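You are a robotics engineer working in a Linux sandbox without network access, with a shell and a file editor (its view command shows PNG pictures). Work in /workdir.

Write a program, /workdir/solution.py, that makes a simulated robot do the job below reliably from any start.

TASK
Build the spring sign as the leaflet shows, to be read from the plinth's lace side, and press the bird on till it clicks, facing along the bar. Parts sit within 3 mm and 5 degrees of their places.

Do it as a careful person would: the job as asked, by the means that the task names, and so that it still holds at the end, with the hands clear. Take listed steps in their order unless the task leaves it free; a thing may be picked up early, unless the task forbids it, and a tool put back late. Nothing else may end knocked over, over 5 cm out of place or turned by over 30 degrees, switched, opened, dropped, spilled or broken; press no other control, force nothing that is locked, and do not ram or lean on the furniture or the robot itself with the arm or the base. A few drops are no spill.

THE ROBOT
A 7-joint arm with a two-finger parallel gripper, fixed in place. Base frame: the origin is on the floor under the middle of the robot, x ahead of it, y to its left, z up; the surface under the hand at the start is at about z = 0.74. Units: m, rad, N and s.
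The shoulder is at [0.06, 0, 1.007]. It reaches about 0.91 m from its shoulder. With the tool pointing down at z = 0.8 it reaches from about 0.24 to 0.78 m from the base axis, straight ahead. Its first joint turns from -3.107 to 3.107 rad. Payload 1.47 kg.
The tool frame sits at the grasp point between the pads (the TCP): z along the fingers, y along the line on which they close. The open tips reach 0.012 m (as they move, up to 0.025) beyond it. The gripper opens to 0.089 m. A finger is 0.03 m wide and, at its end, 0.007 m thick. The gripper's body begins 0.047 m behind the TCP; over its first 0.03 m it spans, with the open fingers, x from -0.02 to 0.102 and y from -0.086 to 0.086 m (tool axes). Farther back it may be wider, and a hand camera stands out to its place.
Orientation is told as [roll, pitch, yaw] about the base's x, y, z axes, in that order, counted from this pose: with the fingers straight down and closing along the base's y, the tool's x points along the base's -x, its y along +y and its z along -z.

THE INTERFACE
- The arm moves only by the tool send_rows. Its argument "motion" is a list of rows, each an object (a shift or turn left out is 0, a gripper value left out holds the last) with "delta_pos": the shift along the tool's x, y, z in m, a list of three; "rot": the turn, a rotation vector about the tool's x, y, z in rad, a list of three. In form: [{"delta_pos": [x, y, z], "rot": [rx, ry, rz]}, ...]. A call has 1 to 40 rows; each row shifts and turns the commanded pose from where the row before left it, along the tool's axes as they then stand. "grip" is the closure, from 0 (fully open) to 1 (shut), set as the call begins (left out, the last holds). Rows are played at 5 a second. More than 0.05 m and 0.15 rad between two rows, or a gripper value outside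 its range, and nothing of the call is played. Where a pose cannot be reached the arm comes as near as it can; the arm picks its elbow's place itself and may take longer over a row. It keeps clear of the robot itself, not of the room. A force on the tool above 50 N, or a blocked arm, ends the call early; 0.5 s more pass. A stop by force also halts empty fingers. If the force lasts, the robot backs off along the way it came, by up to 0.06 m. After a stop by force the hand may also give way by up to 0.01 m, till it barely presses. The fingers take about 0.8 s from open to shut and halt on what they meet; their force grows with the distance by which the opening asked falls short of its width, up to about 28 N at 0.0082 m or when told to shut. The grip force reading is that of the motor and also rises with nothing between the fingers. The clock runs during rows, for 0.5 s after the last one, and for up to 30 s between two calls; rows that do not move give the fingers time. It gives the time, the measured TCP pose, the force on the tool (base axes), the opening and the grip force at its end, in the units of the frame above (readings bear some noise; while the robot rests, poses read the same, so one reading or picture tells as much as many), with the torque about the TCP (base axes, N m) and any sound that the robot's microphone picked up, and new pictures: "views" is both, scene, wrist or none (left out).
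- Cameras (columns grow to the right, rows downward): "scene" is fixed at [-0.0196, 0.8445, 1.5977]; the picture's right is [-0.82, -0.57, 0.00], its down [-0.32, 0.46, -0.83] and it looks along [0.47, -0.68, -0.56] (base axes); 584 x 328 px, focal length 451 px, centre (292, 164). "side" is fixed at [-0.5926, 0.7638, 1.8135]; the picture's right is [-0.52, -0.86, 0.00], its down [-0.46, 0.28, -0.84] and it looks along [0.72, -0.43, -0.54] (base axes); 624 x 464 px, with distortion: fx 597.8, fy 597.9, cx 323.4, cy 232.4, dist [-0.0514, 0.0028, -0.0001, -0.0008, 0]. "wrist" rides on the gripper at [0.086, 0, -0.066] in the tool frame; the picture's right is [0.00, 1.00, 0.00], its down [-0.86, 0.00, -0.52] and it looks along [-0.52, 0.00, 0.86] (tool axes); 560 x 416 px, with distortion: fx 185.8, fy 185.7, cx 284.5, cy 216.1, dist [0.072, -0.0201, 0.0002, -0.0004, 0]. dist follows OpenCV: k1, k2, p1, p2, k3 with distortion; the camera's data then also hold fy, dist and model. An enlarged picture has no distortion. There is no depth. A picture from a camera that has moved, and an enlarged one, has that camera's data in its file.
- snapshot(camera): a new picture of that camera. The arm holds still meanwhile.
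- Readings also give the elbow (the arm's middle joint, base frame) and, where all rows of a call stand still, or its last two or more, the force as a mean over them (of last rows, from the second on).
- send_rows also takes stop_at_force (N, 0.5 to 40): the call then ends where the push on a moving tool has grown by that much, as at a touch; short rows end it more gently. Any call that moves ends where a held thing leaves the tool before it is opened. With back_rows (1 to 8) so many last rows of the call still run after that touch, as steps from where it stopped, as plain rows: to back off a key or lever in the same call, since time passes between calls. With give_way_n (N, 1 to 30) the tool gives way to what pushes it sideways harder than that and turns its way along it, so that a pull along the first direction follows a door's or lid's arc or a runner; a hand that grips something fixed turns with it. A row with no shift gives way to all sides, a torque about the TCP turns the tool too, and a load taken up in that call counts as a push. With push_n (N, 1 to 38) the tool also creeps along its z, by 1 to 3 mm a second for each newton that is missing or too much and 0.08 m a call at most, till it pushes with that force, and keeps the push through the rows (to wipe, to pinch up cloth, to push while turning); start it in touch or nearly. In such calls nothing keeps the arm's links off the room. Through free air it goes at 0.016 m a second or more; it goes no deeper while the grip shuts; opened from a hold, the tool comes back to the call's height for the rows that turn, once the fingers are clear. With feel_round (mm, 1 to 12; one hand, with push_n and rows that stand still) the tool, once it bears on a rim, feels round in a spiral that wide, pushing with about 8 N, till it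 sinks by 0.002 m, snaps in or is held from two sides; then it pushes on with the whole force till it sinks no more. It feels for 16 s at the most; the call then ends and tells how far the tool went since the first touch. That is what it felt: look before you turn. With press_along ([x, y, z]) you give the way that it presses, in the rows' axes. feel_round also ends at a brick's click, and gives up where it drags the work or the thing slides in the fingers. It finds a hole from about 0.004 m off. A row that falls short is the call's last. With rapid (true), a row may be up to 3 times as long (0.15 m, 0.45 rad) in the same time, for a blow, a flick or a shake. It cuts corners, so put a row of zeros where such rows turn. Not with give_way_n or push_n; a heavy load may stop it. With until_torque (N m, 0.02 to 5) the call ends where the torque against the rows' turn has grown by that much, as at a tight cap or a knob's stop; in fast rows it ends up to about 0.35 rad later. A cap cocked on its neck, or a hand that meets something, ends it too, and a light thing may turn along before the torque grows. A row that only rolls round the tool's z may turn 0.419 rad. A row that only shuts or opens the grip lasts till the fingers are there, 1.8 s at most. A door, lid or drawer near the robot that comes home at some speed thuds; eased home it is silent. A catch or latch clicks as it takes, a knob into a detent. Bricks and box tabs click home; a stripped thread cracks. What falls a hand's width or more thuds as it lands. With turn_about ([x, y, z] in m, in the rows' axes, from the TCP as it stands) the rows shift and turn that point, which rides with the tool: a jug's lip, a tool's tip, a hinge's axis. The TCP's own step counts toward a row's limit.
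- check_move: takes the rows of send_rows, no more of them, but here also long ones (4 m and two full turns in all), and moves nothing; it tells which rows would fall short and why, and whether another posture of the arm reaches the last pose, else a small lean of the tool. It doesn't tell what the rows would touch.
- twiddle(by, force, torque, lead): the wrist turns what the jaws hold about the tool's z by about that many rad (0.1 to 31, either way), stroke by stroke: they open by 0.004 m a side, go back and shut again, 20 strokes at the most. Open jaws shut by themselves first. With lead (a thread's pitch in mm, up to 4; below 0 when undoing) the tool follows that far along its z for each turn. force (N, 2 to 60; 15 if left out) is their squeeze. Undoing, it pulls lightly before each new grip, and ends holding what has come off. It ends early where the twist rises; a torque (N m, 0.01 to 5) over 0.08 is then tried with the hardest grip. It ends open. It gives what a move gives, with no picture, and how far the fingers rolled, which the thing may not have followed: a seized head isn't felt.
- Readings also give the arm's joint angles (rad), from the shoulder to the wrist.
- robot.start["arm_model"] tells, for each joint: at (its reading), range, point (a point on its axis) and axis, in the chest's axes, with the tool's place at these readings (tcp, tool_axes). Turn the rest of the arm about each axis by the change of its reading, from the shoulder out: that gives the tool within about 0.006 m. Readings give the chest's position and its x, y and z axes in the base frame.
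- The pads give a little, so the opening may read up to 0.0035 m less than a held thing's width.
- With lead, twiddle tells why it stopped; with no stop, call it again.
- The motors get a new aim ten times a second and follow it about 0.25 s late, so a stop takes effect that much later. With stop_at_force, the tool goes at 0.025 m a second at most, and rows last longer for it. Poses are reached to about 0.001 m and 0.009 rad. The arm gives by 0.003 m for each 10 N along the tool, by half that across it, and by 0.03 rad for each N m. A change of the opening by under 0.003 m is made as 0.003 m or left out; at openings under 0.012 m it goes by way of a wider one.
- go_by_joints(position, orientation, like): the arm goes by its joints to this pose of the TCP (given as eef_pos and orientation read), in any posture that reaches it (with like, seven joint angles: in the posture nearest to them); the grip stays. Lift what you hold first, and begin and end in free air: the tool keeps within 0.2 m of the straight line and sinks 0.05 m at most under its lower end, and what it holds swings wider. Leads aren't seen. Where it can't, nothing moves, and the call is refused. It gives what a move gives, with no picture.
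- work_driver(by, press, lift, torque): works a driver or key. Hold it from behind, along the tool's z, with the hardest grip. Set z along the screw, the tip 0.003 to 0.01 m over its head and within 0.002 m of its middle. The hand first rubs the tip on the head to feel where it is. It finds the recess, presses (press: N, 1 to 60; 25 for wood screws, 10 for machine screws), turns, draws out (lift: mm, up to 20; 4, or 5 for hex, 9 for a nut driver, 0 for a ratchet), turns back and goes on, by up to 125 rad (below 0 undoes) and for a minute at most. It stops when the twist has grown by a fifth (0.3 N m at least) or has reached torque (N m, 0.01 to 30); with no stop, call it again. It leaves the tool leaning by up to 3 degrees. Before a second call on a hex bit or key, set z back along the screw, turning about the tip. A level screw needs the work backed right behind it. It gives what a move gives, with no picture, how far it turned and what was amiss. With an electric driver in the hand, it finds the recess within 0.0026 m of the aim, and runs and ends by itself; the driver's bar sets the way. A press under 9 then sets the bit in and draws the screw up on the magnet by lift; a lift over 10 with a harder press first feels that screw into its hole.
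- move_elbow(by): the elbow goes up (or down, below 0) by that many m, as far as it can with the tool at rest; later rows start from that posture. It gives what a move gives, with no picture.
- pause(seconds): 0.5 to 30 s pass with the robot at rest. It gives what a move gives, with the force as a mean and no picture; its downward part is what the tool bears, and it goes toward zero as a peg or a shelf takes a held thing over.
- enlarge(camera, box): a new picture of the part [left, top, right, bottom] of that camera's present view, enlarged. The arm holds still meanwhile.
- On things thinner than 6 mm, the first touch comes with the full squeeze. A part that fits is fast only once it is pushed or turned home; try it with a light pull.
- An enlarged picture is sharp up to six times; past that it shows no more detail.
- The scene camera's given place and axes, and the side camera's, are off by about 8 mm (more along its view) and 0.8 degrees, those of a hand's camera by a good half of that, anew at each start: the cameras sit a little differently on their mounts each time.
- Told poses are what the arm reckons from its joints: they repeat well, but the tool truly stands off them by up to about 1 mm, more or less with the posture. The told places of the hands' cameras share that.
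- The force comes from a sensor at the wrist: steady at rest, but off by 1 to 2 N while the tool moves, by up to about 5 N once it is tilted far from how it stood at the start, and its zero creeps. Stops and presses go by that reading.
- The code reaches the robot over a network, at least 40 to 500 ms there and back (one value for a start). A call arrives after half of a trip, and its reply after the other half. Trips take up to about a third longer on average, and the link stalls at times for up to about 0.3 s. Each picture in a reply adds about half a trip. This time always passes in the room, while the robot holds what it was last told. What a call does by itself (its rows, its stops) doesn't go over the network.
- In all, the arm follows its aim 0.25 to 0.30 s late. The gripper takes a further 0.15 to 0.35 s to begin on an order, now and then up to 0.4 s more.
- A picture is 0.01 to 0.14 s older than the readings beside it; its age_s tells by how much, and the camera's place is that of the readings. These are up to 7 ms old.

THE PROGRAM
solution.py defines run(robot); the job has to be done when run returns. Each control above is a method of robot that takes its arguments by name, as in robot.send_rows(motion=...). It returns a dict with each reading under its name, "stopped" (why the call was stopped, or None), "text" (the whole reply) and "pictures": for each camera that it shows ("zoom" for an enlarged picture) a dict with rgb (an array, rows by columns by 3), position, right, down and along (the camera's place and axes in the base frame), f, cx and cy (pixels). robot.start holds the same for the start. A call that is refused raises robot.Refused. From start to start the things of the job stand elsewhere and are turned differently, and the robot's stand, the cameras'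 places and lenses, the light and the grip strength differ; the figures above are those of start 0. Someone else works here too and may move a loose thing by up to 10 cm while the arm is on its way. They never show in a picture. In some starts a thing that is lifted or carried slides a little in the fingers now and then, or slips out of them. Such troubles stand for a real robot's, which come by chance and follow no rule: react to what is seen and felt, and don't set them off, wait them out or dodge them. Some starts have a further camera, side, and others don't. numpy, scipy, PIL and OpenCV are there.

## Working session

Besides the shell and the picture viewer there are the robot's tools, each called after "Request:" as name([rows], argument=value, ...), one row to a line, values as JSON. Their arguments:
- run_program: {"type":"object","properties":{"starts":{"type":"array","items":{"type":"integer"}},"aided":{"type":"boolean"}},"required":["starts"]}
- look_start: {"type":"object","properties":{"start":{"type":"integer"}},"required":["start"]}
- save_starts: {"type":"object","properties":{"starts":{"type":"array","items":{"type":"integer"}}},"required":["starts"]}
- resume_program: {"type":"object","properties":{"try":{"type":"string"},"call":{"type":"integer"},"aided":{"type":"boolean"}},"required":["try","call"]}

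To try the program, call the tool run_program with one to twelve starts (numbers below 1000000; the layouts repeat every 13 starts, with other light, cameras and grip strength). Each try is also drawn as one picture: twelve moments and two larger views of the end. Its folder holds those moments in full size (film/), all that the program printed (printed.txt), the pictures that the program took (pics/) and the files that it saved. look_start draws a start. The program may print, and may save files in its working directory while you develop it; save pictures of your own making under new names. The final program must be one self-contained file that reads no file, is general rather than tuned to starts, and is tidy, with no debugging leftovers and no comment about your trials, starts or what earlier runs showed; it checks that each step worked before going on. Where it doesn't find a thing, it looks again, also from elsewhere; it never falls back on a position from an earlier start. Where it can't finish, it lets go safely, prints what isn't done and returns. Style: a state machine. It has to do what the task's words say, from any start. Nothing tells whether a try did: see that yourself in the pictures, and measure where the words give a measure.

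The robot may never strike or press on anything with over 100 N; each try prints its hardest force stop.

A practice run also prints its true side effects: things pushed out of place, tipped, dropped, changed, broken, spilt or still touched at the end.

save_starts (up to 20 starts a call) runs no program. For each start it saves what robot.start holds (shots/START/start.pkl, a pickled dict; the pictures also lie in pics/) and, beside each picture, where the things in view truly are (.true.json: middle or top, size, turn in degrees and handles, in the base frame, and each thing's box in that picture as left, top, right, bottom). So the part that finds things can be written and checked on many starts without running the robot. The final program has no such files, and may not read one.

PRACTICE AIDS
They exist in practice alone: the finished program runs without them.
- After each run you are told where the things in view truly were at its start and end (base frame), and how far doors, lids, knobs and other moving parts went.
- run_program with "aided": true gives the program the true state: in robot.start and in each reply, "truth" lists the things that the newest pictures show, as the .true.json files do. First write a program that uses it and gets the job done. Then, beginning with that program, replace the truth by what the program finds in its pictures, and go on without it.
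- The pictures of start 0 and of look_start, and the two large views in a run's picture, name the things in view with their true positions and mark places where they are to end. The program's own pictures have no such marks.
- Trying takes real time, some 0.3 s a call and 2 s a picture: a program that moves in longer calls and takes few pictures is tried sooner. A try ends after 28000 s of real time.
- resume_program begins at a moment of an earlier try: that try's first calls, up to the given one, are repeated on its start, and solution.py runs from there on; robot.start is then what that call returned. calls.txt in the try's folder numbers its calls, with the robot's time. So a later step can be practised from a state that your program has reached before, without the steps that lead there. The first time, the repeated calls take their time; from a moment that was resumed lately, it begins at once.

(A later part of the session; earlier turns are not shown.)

View /workdir/v/a.png

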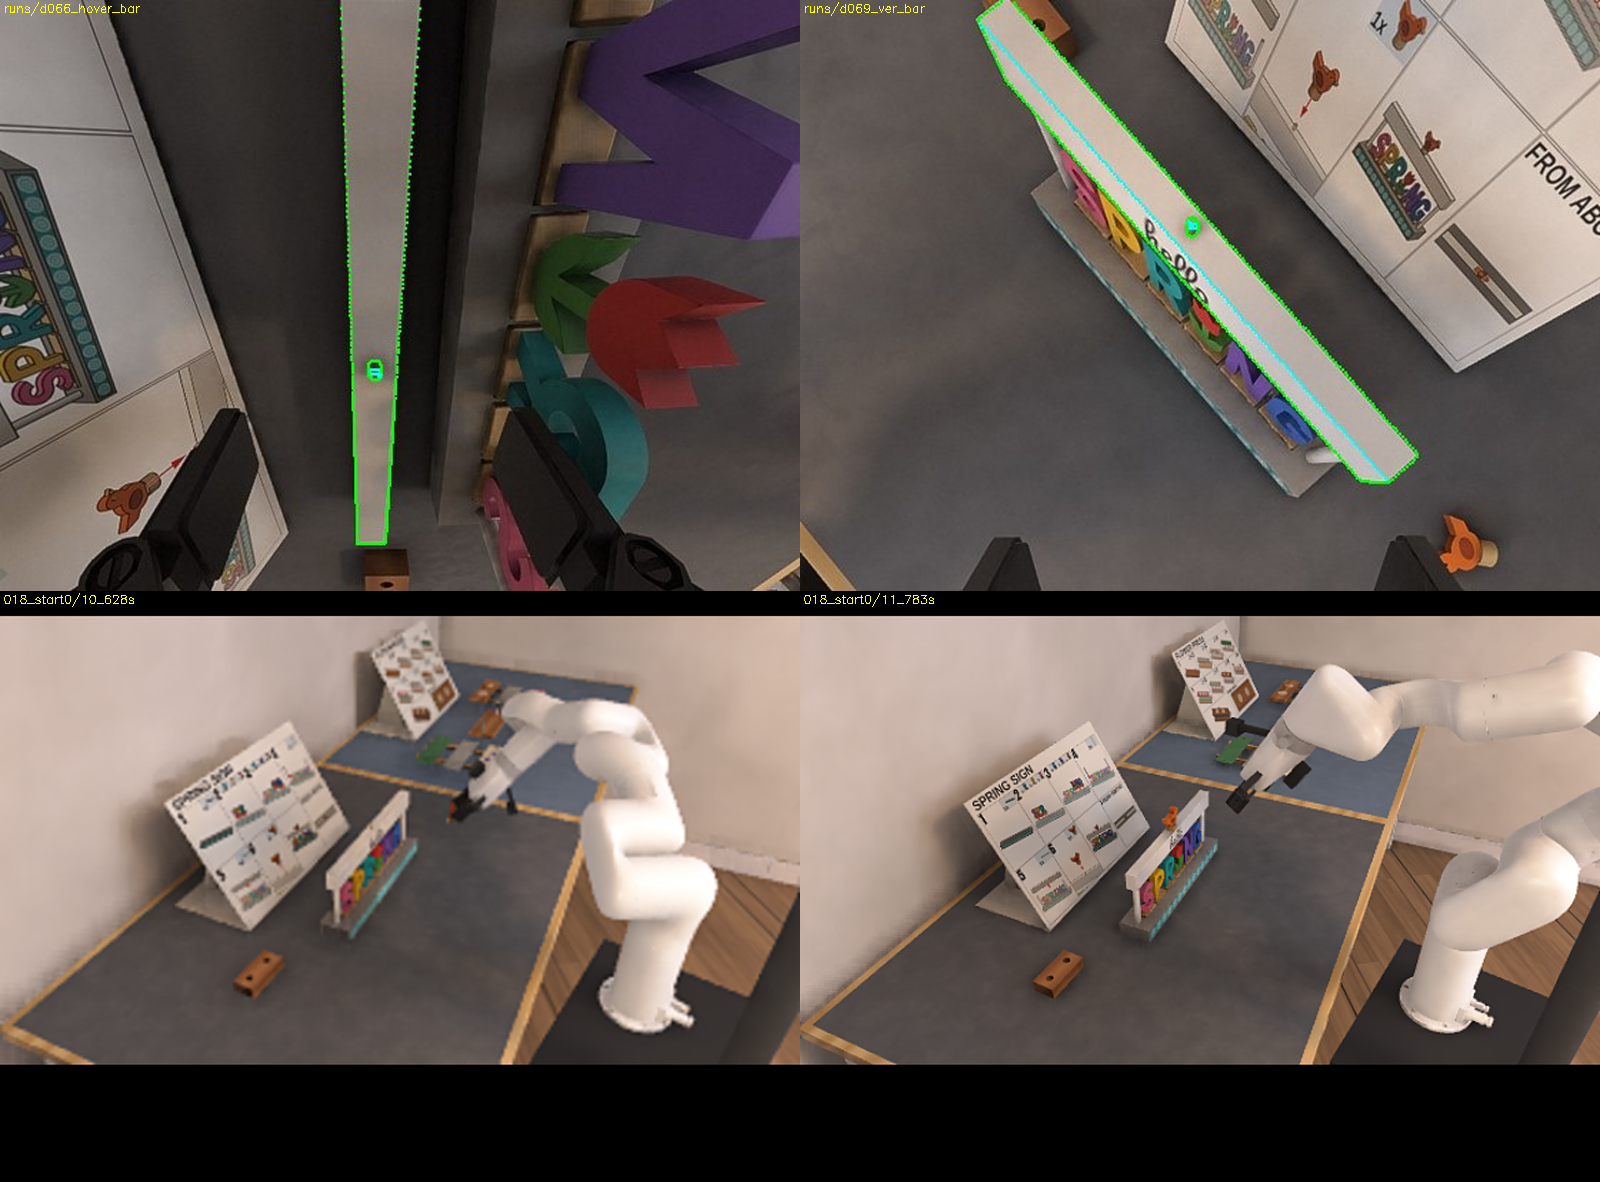

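```bash
cd /workdir && ls && ls dev && wc -l dev/[a-k]_*.py dev/z_note.py && cat build.sh && cat dev/a_geom.py dev/b_solid.py
```

```text
build.sh
dev
dev_old1
dev_old2
lay.py
mkresume.py
mont.py
nt
pics
runs
shots
solution.py
start0
v
a_geom.py
b_solid.py
c_cat.py
cal8.pkl
cal_cam.pkl
cal_eef.pkl
d_view.py
e1.py
e2.py
e3.py
e4.py
e5.py
e_find.py
ed.py
f_arm.py
g_plan.py
h_machine.py
kin0.py
lib.py
lib2.py
t1.py
t10.py
t11.py
t12.py
t13.py
t14.py
t15.py
t16.py
t17.py
t2.py
t3.py
t4.py
t5.py
t6.py
t7.py
t8.py
t9.py
v1.py
x1.py
x2.py
x3.py
x4.py
x5.py
xr.py
z_note.py
    95 dev/a_geom.py
   146 dev/b_solid.py
    85 dev/c_cat.py
   221 dev/d_view.py
   240 dev/e_find.py
   201 dev/f_arm.py
   356 dev/g_plan.py
   616 dev/h_machine.py
    68 dev/z_note.py
  2028 total
#!/bin/bash
# dev build: modules + notes (+ extra file)
cd /workdir && cat dev/[a-k]_*.py dev/z_note.py $1 > solution.py && python3 -c "import ast;ast.parse(open('solution.py').read())"
"""Builds the spring sign: letters, posts, bar and bird, guided by the wrist camera.

Every thing is known by its shape.  The camera's mount is measured on the plinth,
each part is found afresh just before it is taken, and it is measured again in the
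fingers over its place.  Parts that lie, or stand too far off, are first set down
nearer and upright.  SignBuilder, at the end of the file, is the state machine.
"""
from contextlib import suppress
from enum import Enum
from functools import cached_property, lru_cache
from itertools import product

import cv2
import numpy as np
from scipy.spatial.transform import Rotation

MM = 0.001
DEG = np.pi / 180
X_AXIS, Y_AXIS, UP = np.eye(3)


# ---------------------------------------------------------------- geometry

def unit(v):
    v = np.asarray(v, float)
    return v / (np.linalg.norm(v, axis=-1, keepdims=True) + 1e-12)


def rot(v):
    return cv2.Rodrigues(np.array(v, float))[0]


def rotvec(R):
    return Rotation.from_matrix(R).as_rotvec()


def wrap(a):
    return (a + np.pi) % (2 * np.pi) - np.pi


def frame(p=(0, 0, 0), R=None):
    T = np.eye(4)
    T[:3, 3] = p
    if R is not None:
        T[:3, :3] = R
    return T


def flat_frame(x, y, z, yaw):
    return frame((x, y, z), rot((0, 0, yaw)))


def turned(x=0.0, y=0.0, z=0.0):
    return frame(R=rot((x, y, z)))


def nudge(six):
    """The frame of a small shift and turn."""
    return frame(six[:3], rot(six[3:6]))


def inv(T):
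    return frame(-T[:3, :3].T @ T[:3, 3], T[:3, :3].T)


def apply(T, X):
    return np.asarray(X) @ T[:3, :3].T + T[:3, 3]


def shifted(T, d):
    return frame(T[:3, 3] + d, T[:3, :3])


def raised(T, height):
    return shifted(T, height * UP)


def yaw_of(T):
    return np.arctan2(T[1, 0], T[0, 0])


def lean_of(T):
    return np.arccos(np.clip(T[2, 2], -1, 1))


def apart(A, B):
    """Distance and angle between two frames."""
    return np.linalg.norm(A[:3, 3] - B[:3, 3]), np.linalg.norm(rotvec(A[:3, :3].T @ B[:3, :3]))


def blend(A, B, s):
    w = rotvec(A[:3, :3].T @ B[:3, :3])
    return frame(A[:3, 3] + s * (B[:3, 3] - A[:3, 3]), A[:3, :3] @ rot(s * w))


# ---------------------------------------------------------------- shapes

def rectangle(x0, x1, y0, y1):
    return np.array([[x0, y0], [x1, y0], [x1, y1], [x0, y1]], float)


def arc(x, y, rx, ry, first, last, n=40):
    a = np.linspace(first, last, n) * DEG
    return np.c_[x + rx * np.cos(a), y + ry * np.sin(a)]


def circle(x, y, radius, n=24):
    return arc(x, y, radius, radius, 0, 360, n + 1)[:-1]


def stroke(x, y, rx, ry, first, last):
    """A letter's curved stroke, 12 mm wide."""
    return np.vstack([arc(x, y, rx + 6, ry + 6, first, last), arc(x, y, rx - 6, ry - 6, last, first)])


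def mirrored(half):
    return np.vstack([half, np.multiply(half, (-1, 1))[::-1]])


def merged(polygons, floor):
    """Outline and holes of several polygons together (mm), cut off below the floor."""
    scale, offset = 20, np.array([50, 0])
    sheet = np.zeros((100 * scale, 100 * scale), np.uint8)
    for polygon in polygons:
        cv2.fillPoly(sheet, [np.int32(np.round((polygon + offset) * scale))], 1)
    sheet[:floor * scale] = 0
    loops = sorted(cv2.findContours(sheet, cv2.RETR_LIST, cv2.CHAIN_APPROX_NONE)[0], key=len, reverse=True)
    return [cv2.approxPolyDP(loop, 3, True)[:, 0] / scale - offset for loop in loops if len(loop) > 5 * scale]


def in_loops(P, A, B):
    """Which 2-D points lie inside the outline made of the segments A to B."""
    y = P[:, 1:2]
    x = A[:, 0] + (y - A[:, 1]) * (B[:, 0] - A[:, 0]) / (B[:, 1] - A[:, 1] + 1e-15)
    return (((A[:, 1] > y) != (B[:, 1] > y)) & (P[:, :1] < x)).sum(1) % 2 == 1


class Prism:
    """An outline with holes (mm), drawn out from lo to hi along the z of its axes."""

    def __init__(self, loops, lo, hi, colour=None, axes=np.eye(4), edges=("top", "side", "bottom")):
        self.colour, self.axes, self.edges = colour, axes, edges
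        self.lo, self.hi = lo * MM, hi * MM
        self.loops = []
        for i, loop in enumerate(loops):
            loop = np.reshape(loop, (-1, 2)) * MM
            area = cv2.contourArea(loop.astype(np.float32), True)
            self.loops.append(loop if (area > 0) == (i == 0) else loop[::-1])
        self.A = np.vstack(self.loops)
        self.B = np.vstack([np.roll(loop, -1, 0) for loop in self.loops])
        self.splits = np.cumsum([len(loop) for loop in self.loops])[:-1]
        normals = unit((self.B - self.A)[:, ::-1] * (1, -1))
        before = np.vstack([np.roll(n, 1, 0) for n in np.split(normals, self.splits)])
        self.normals, self.normals_before = normals @ axes[:3, :2].T, before @ axes[:3, :2].T
        self.walls = np.stack([self.lifted(self.A, self.lo), self.lifted(self.B, self.lo),
                               self.lifted(self.B, self.hi), self.lifted(self.A, self.hi)], 1)
        low, high = np.r_[self.A.min(0), self.lo], np.r_[self.A.max(0), self.hi]
        self.box, self.half = axes @ frame((low + high) / 2), (high - low) / 2

    def lifted(self, P, z):
        return apply(self.axes, np.c_[P, np.full(len(P), z)])

    def edge_list(self):
        """Rows of (start, end, normal on one side, normal on the other) for each edge."""
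        a, b, c, d = self.walls.transpose(1, 0, 2)
        cap = np.tile(self.axes[:3, 2], (len(a), 1))
        kinds = {"top": (d, c, self.normals, cap), "bottom": (a, b, self.normals, -cap),
                 "side": (a, d, self.normals, self.normals_before)}
        return [row for kind in self.edges for row in np.stack(kinds[kind], 1)]

    def hides(self, X, eye):
        """Which of the points the prism hides from the eye."""
        back = inv(self.axes)
        P, eye = apply(back, X), apply(back, eye)
        D = eye - P + 1e-12
        E = self.B - self.A
        wx, wy = self.A[:, 0] - P[:, :1], self.A[:, 1] - P[:, 1:2]
        det = D[:, :1] * E[:, 1] - D[:, 1:2] * E[:, 0] + 1e-18
        t = (wx * E[:, 1] - wy * E[:, 0]) / det
        s = (wx * D[:, 1:2] - wy * D[:, :1]) / det
        z = P[:, 2:] + t * D[:, 2:]
        hit = ((t > 0) & (t < 1) & (s >= 0) & (s <= 1) & (z > self.lo) & (z < self.hi)).any(1)
        t = (np.where(D[:, 2] > 0, self.hi, self.lo) - P[:, 2]) / D[:, 2]
        return hit | ((t > 0) & (t < 1) & in_loops(P[:, :2] + t[:, None] * D[:, :2], self.A, self.B))


def block(x0, x1, y0, y1, z0, z1, colour=None, **more):
    return Prism([rectangle(x0, x1, y0, y1)], z0, z1, colour, **more)


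def plate(polygons, floor, thickness, colour):
    """An upright cut-out figure, drawn in the part's x and z."""
    return Prism(merged(polygons, floor), -thickness / 2, thickness / 2, colour, turned(x=90 * DEG))


class Shape:
    """A rigid thing made of prisms."""

    def __init__(self, prisms, spacing=1.5):
        self.prisms, self.spacing = prisms, spacing * MM
        self.corners = np.vstack([p.walls[:, k] for p in prisms for k in (0, 3)])
        self.lo, self.hi = self.corners.min(0), self.corners.max(0)
        self.middle = (self.lo + self.hi) / 2
        self.radius = np.linalg.norm(self.corners - self.middle, axis=1).max()
        self.boxes = np.array([p.box for p in prisms])
        self.halves = np.array([p.half for p in prisms])

    @cached_property
    def hull(self):
        """The same thing with its holes filled."""
        return Shape([Prism([p.loops[0] / MM], p.lo / MM, p.hi / MM, p.colour, p.axes) for p in self.prisms])

    @cached_property
    def edges(self):
        """Points strung along the edges, with their tangents and the normals on either side."""
        rows = []
        for prism in self.prisms:
            for a, b, n1, n2 in prism.edge_list():
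                n = max(1, round(np.linalg.norm(b - a) / self.spacing))
                rows += [(a + (b - a) * (i + 0.5) / n, unit(b - a), n1, n2) for i in range(n)]
        return np.transpose(rows, (1, 0, 2))

    def hides(self, X, eye):
        hit = np.zeros(len(X), bool)
        D = eye - X
        s = np.clip(((self.middle - X) * D).sum(1) / (D * D).sum(1), 0, 1)
        near = np.linalg.norm(X + s[:, None] * D - self.middle, axis=1) < self.radius
        if near.any():
            for prism in self.prisms:
                hit[near] |= prism.hides(X[near], eye)
        return hit

    def edges_seen(self, eye):
        """The edge points that show from the eye, their tangents, and which of them are outline."""
        X, tangent, n1, n2 = self.edges
        f1, f2 = ((eye - X) * n1).sum(1) > 0, ((eye - X) * n2).sum(1) > 0
        i = np.flatnonzero((f1 != f2) | (f1 & ((n1 * n2).sum(1) < 0.8)))
        i = i[~self.hides(X[i] + 0.15 * MM * (n1[i] + n2[i]), eye)]
        return X[i], tangent[i], f1[i] != f2[i]
```

```bash
cd /workdir && cat dev/c_cat.py dev/d_view.py
```

```text
# ---------------------------------------------------------------- the kit (mm)
# A part's frame lies at the middle of its foot, x in the reading direction, z up.

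SLOT_X = [(i - 2.5) * 48 * MM for i in range(6)]
HOLE_X = [-157 * MM, 157 * MM]
PLINTH_TOP = 32 * MM
SLOT_DEPTH = 16 * MM
HOLE_DEPTH = 16 * MM
POST_LENGTH = 120 * MM
BAR_HEIGHT = 36 * MM
BAR_HOLE_DEPTH = 14 * MM
PEG_HEIGHT = 9 * MM

PLINTH = Shape([Prism([rectangle(-175, 175, -33, 33)]
                      + [rectangle(x / MM - 22.5, x / MM + 22.5, -10.5, 10.5) for x in SLOT_X]
                      + [circle(x / MM, 0, 6.4) for x in HOLE_X], 0, 32, edges=("top",))], 2)
PLINTH_AND_POSTS = Shape(PLINTH.prisms + [Prism([circle(x / MM, 0, 6, 32)], 32, 135) for x in HOLE_X], 2)
HOLDER = Shape([block(-45, 45, -22, 22, 0, 24, "brown")])
HOLDER_SEATS = [frame((x * MM, 0, 6 * MM)) for x in (-25, 25)]
POST_TOP = Shape([Prism([circle(0, 0, 5)], 119.8, 120, edges=("top",))])
POST = Shape([Prism([circle(0, 0, 6, 32)], 1, 119, "white"), Prism([circle(0, 0, 5)], 0, 0.2, edges=("bottom",)),
              *POST_TOP.prisms])
PEG = Shape([Prism([circle(0, 0, 3)], 36.2, 43, "wood"), Prism([circle(0, 0, 2)], 44.8, 45, "wood", edges=("top",))])
BAR = Shape([block(-172, 172, -11, 11, 0, 35.5, "white"), *PEG.prisms], 2)
LEAFLET = Shape([block(-210, 210, 0, 4, 0, 320, "white", axes=turned(x=-35 * DEG))], 6)
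BIRD = Shape([plate([arc(0, 23, 17, 12, 0, 360), circle(13, 36, 8.5),
                     np.array([(-11.4, 32), (-28, 39.5), (-25, 27.5), (-16.7, 22.5)])], 12, 12, "orange"),
              plate([np.array([(20.5, 33), (27, 36), (20.5, 39)])], 12, 6, "yellow"),
              Prism([circle(0, 0, 11, 32)], 0, 12, "wood")], 1)


def letter(*figures):
    return Shape([plate(polygons, 20, thickness, colour) for colour, thickness, polygons in figures]
                 + [block(-22, 22, -10, 10, 0, 20, "wood")])


STEM = rectangle(-21, -9, 20, 83.5)
BOWL = [STEM, rectangle(-21, 0, 71.5, 83.5), rectangle(-21, 0, 41.5, 53.5), stroke(0, 62.5, 15, 15, -90, 90)]
LETTERS = {
    "S": letter(("pink", 12, [stroke(0, 64, 15, 13.5, 17, 270), stroke(0, 37, 15, 13.5, 90, -163)])),
    "P": letter(("yellow", 12, BOWL)),
    "R": letter(("teal", 12, BOWL + [np.array([(-5, 44), (7.7, 20), (20.8, 20), (8, 44)])])),
    "tulip": letter(("red", 12.8, [mirrored([*arc(0, 69.5, 14, 14, -90, 0), (14, 82.5), (7, 76.5), (0, 85.3)])]),
                    ("green", 12, [mirrored([(6.3, 20), (14, 26.5), (19, 36.5), (20, 50.5), (11, 43.5),
                                             (4, 34), (4, 56)])])),
    "N": letter(("purple", 12, [STEM, rectangle(9, 21, 20, 83.5),
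                                np.array([(-21, 83.5), (-9.3, 83.5), (20.6, 20), (8.8, 20)])])),
    "G": letter(("blue", 12, [stroke(0, 62.5, 15, 15, 14, 180), rectangle(-21, -9, 38.5, 62.5),
                              stroke(0, 38.5, 15, 15, 180, 360), rectangle(9, 21, 38.5, 52.5),
                              rectangle(0.6, 21, 40.5, 52.5)])),
}


# ---------------------------------------------------------------- the hand (tool frame, mm)

FULL_OPENING = 88.7 * MM


def tip_of(opening):
    """How far the finger tips reach beyond the TCP."""
    return np.sqrt((55 * MM) ** 2 - (opening / 2 - 9 * MM) ** 2) - 29.7 * MM


@lru_cache(None)
def hand_of_width(w):
    tip, half = tip_of(w * MM) / MM, w / 2
    finger = [(16, half, half + 7, tip - 41, tip), (9, half, half + 13.5, tip - 41, tip - 8),
              (15, half + 1, half + 18, tip - 62, tip - 40), (6.5, half + 1, half + 33, tip - 70, tip - 48),
              (6.5, half + 1, 50 + 0.41 * w, -95, -38 - 0.22 * w)]
    fingers = [block(-x, x, s * y0, s * y1, z0, z1) for x, y0, y1, z0, z1 in finger for s in (-1, 1)]
    body = [block(-22, 22, -51, 51, -70, -47), block(-30, 30, -51, 51, -95, -70),
            block(-38, 38, -51, 51, -125, -95), block(-57, -33, -17, 17, -128, -82),
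            block(70, 110, -14, 14, -104, -62), block(30, 90, -14, 14, -135, -95),
            block(-46, 46, -52, 52, -290, -122)]
    return Shape(fingers + body), Shape(fingers + body[:1])


def hand_shape(opening):
    return hand_of_width(round(opening / MM))[0]


def hand_in_view(opening):
    return hand_of_width(round(opening / MM))[1]


# ---------------------------------------------------------------- pictures

# Hue from, hue to (degrees) and least saturation of each colour, after white balance.
COLOURS = {"pink": (315, 352, 0.22), "yellow": (39, 62, 0.52), "teal": (162, 198, 0.35),
           "purple": (248, 295, 0.25), "blue": (210, 238, 0.42), "red": (352, 12, 0.45),
           "green": (80, 150, 0.28), "orange": (8, 33, 0.55), "brown": (16, 31, 0.42)}


class Camera:
    """The wrist camera: where it sits on the tool, its lens and its colour cast."""

    def __init__(self, picture, tool):
        axes = Rotation.from_matrix(np.array([picture[k] for k in ("right", "down", "along")]).T).as_matrix()
        self.mount = inv(tool) @ frame(picture["position"], axes)
        self.size = np.array(picture["rgb"].shape[1::-1])
        self.K = np.array([[picture["f"], 0, picture["cx"]], [0, picture.get("fy", picture["f"]), picture["cy"]],
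                           [0, 0, 1]], float)
        self.dist = np.array(picture.get("dist", np.zeros(5)), float)
        self.gains = np.ones(3, np.float32)

    def pixels(self, tool, X):
        """Where the points show in the plain picture."""
        Y = apply(inv(tool @ self.mount), X)
        Y = np.clip(Y / np.maximum(Y[:, 2:], MM), -1.7, 1.7) * (1, 1, 0) + UP
        return cv2.projectPoints(Y, np.zeros(3), np.zeros(3), self.K, self.dist)[0][:, 0]

    def balance(self, rgb):
        """Take the colour cast from the greyish pixels of a picture."""
        pixels = cv2.blur(rgb, (5, 5)).reshape(-1, 3).astype(np.float32)
        pixels = pixels[(pixels.min(1) > 40) & (pixels.max(1) < 240)]
        tint = pixels / pixels.mean(1, keepdims=True)
        cast = np.ones(3)
        for spread in (0.25, 0.12, 0.06):
            cast = np.median(tint[np.abs(tint - cast).max(1) < spread], 0)
        self.gains = (1 / cast).astype(np.float32)


class View:
    """An enlarged wrist picture, with the tool's pose and opening at the time."""

    def __init__(self, picture, tool, opening, camera):
        self.raw, self.tool, self.opening, self.camera = picture["rgb"], tool, opening, camera
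        self.hand = hand_in_view(opening)
        self.f, self.centre = picture["f"], np.array([picture["cx"], picture["cy"]]) - 0.5
        self.size = np.array(self.raw.shape[1::-1])
        self.masks = {}

    @property
    def pose(self):
        return self.tool @ self.camera.mount

    @cached_property
    def rgb(self):
        return cv2.GaussianBlur(self.raw.astype(np.float32) * self.camera.gains, (0, 0), 0.7)

    @cached_property
    def hsv(self):
        return cv2.cvtColor(self.rgb, cv2.COLOR_RGB2HSV).transpose(2, 0, 1)

    @cached_property
    def clear_of_hand(self):
        return cv2.dilate(self.outline(self.hand.prisms, self.tool), np.ones((3, 3))) == 0

    def mask(self, colour):
        """The pixels of that colour."""
        if colour not in self.masks:
            hue, saturation, value = self.hsv
            if colour == "white":
                ground = np.percentile(value[self.clear_of_hand], 25)
                found = (saturation < 0.18) & (value > min(1.6 * ground, 200))
            else:
                first, last, least = COLOURS[colour]
                found = ((hue - first) % 360 <= (last - first) % 360) & (saturation > least) & (value > 30)
            self.masks[colour] = found & self.clear_of_hand
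        return self.masks[colour]

    def flatten(self, Y):
        return Y[..., :2] / np.maximum(Y[..., 2:], 5 * MM) * self.f + self.centre

    def project(self, X):
        return self.flatten(apply(inv(self.pose), X))

    def on_level(self, U, z):
        """Where the rays through the pixels meet the level z."""
        pose, U = self.pose, np.atleast_2d(U)
        rays = np.c_[(U - self.centre) / self.f, np.ones(len(U))] @ pose[:3, :3].T
        return pose[:3, 3] + rays * (z - pose[2, 3]) / np.minimum(rays[:, 2:], -0.01)

    def pixel_size(self, point):
        return max(apply(inv(self.pose), point)[2], 5 * MM) / self.f

    def within(self, U, margin=0):
        return ((U >= margin) & (U <= self.size - 1 - margin)).all(-1)

    def sample(self, image, U):
        U = np.float32(U).reshape(len(U), -1, 2)
        return cv2.remap(image, U[..., 0], U[..., 1], cv2.INTER_LINEAR, borderMode=cv2.BORDER_REPLICATE)

    def hidden(self, X, others):
        """Which points the hand or the other things (shape and pose) hide."""
        eye, hit = self.pose[:3, 3], np.zeros(len(X), bool)
        for shape, pose in [(self.hand, self.tool), *others]:
            back = inv(pose)
            hit |= shape.hides(apply(back, X), apply(back, eye))
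        return hit

    def covered(self, bodies):
        """The pixels that the things (shape and pose) cover."""
        sheet = np.zeros(self.size[::-1], np.uint8)
        for shape, pose in bodies:
            sheet |= self.outline(shape.hull.prisms, pose)
        return cv2.dilate(sheet, np.ones((3, 3))) > 0

    def outline(self, prisms, pose):
        """The pixels that the prisms cover at that pose."""
        sheet = np.zeros(self.size[::-1], np.uint8)
        T = inv(self.pose) @ pose
        eye = inv(T)[:3, 3]
        for prism in prisms:
            walls = np.int32(self.flatten(apply(T, prism.walls)).clip(-9000, 9000) * 8)
            cap = 3 if (eye - prism.box[:3, 3]) @ prism.axes[:3, 2] > 0 else 0
            cv2.fillPoly(sheet, np.split(walls[:, cap].copy(), prism.splits), 1, shift=3)
            for wall in walls[((eye - prism.walls[:, 0]) * prism.normals).sum(1) > 0]:
                cv2.fillConvexPoly(sheet, wall, 1, shift=3)
        return sheet


# ---------------------------------------------------------------- fitting a shape to the edges in pictures

ON_TABLE = np.array([10 * MM, 10 * MM, 0.05 * MM, 0.001, 0.001, 0.2])
ANYWHERE = np.array([10 * MM, 10 * MM, 10 * MM, 0.2, 0.2, 0.2])
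SLID = np.array([0.15 * MM, 0.2 * MM, 4 * MM, 0.002, 0.002, 0.002])
HANGING = np.array([0.15 * MM, 0.2 * MM, 4 * MM, 0.005, 0.05, 0.005])
SHOVED = np.array([3 * MM, 0.2 * MM, 4 * MM, 0.005, 0.05, 0.005])
MOUNT_DOUBT = np.array([8 * MM] * 3 + [0.015] * 3)
POSTURE_DOUBT = np.array([0.2 * MM] * 3 + [0.0006] * 3)


def match_edges(view, shape, pose, reach, others):
    """For the shape's visible edge points, the nearest strong edge of the picture across them."""
    X, tangent, outline = shape.edges_seen(apply(inv(pose), view.pose[:3, 3]))
    U = view.project(apply(pose, X))
    along = view.project(apply(pose, X + 0.1 * MM * tangent)) - U
    pixel = view.pixel_size(apply(pose, shape.middle))
    keep = view.within(U, 4) & (np.linalg.norm(along, axis=1) > 0.01 * MM / pixel)
    keep[keep] = ~view.hidden(apply(pose, X[keep]), others)
    X, U, along, outline = X[keep], U[keep], unit(along[keep]), outline[keep]
    across = along[:, ::-1] * (1, -1)
    if not len(X):
        return X, U, across, outline, np.zeros(0)
    width = max(reach / pixel, 2.0)
    s = np.arange(-np.ceil(width) - 1, np.ceil(width) + 1.1, 0.5)
    line = U[:, None] + s[:, None] * across[:, None]
    profile = sum(view.sample(view.rgb, line + k * along[:, None]) for k in (-1.5, 0, 1.5)) / 3
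    step = np.linalg.norm(profile[:, 2:] - profile[:, :-2], axis=2)
    peaks = step[:, 1:-1] * (step[:, 1:-1] >= step[:, 2:]) * (step[:, 1:-1] > step[:, :-2])
    i, j = np.arange(len(U)), (np.sqrt(peaks) * np.exp(-0.5 * (s[2:-2] / width) ** 2)).argmax(1)
    a, b, c = step[i, j], step[i, j + 1], step[i, j + 2]
    offset = s[j + 2] + 0.25 * np.clip((a - c) / (a - 2 * b + c - 1e-9), -1, 1)
    return X, U + offset[:, None] * across, across, outline, np.clip((peaks[i, j] - 3) / 9, 0, 1)


def fit(shape, pose, views, doubt, reaches=(3, 2, 1, 0.6), others=(), pivot=None, mount_doubt=None):
    """Move the shape onto the pictures' edges.  Gives its pose, and the share of its edges that were met.

    doubt is how far it may move along and about the pivot's axes (else the base's, at its middle);
    reaches (mm) is how far each round searches.  With mount_doubt the camera's mount is corrected as well.
    """
    camera, mount = views[0].camera, views[0].camera.mount
    pivot = frame(apply(pose, shape.middle)) if pivot is None else pivot
    local = inv(pivot) @ pose
    spread = np.r_[doubt, np.full(6, 1e-9) if mount_doubt is None else mount_doubt,
                   np.tile(POSTURE_DOUBT * (1 if len(views) > 1 else 1e-6), len(views))]
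    x, size = np.zeros(len(spread)), np.repeat([1, shape.radius / 2], 3)
    free = (doubt * size > 0.2 * (doubt * size).max()) / size
    for reach in reaches:
        matches = [match_edges(view, shape, pose, reach * MM, others) for view in views]
        for _ in range(4):
            H, b = np.diag(spread ** -2.0), x / spread ** 2
            met, sought = np.eye(6), np.eye(6)
            for k, (view, (X, U, across, outline, strength)) in enumerate(zip(views, matches)):
                if len(X) < 8:
                    continue
                eye = view.pose @ nudge(x[12 + 6 * k:18 + 6 * k])
                W = apply(pose, X)
                Y = apply(inv(eye), W)
                pixel = Y[:, 2] / view.f
                miss = ((view.flatten(Y) - U) * across).sum(1) * pixel
                g = np.c_[across, -(across * Y[:, :2]).sum(1) / Y[:, 2]]
                gp = g @ eye[:3, :3].T @ pivot[:3, :3]
                J = np.zeros((len(X), len(x)))
                J[:, :6] = np.c_[gp, np.cross(apply(inv(pivot), W) - x[:3], gp)]
                J[:, 6:12] = J[:, 12 + 6 * k:18 + 6 * k] = -np.c_[g, np.cross(Y, g)]
                scale = np.maximum(reach * MM / 3, 0.5 * pixel)
                weight = strength * np.where(outline, 1, 0.5) / (1 + (miss / scale) ** 2)
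                weight /= (0.1 * MM + 0.3 * pixel) ** 2 * max(1, len(X) / 100)
                H += J.T @ (J * weight[:, None])
                b += J.T @ (miss * weight)
                good = np.minimum(2 * strength, 1) * (np.abs(miss) < np.maximum(0.5 * MM, pixel))
                pull = J[:, :6] * free * np.where(outline, 1, 0.55)[:, None]
                met += pull.T @ (pull * good[:, None])
                sought += pull.T @ pull
            x -= np.linalg.solve(H, b)
            pose = pivot @ nudge(x[:6]) @ local
            camera.mount = mount if mount_doubt is None else mount @ nudge(x[6:12])
    worst = np.linalg.eigvals(np.linalg.solve(sought, met)).real.min()
    return pose, (worst + (np.trace(met) - 6) / max(np.trace(sought) - 6, 15)) / 2 * (np.trace(sought) > 11)


def fit_from(shape, poses, views, doubt, enough=0.93, **more):
    """The best fit out of several first guesses."""
    best = None, -1.0
    for pose in poses:
        trial = fit(shape, pose, views, doubt, **more)
        if trial[1] > best[1] + 0.01:
            best = trial
        if best[1] > enough:
            break
    return best
```

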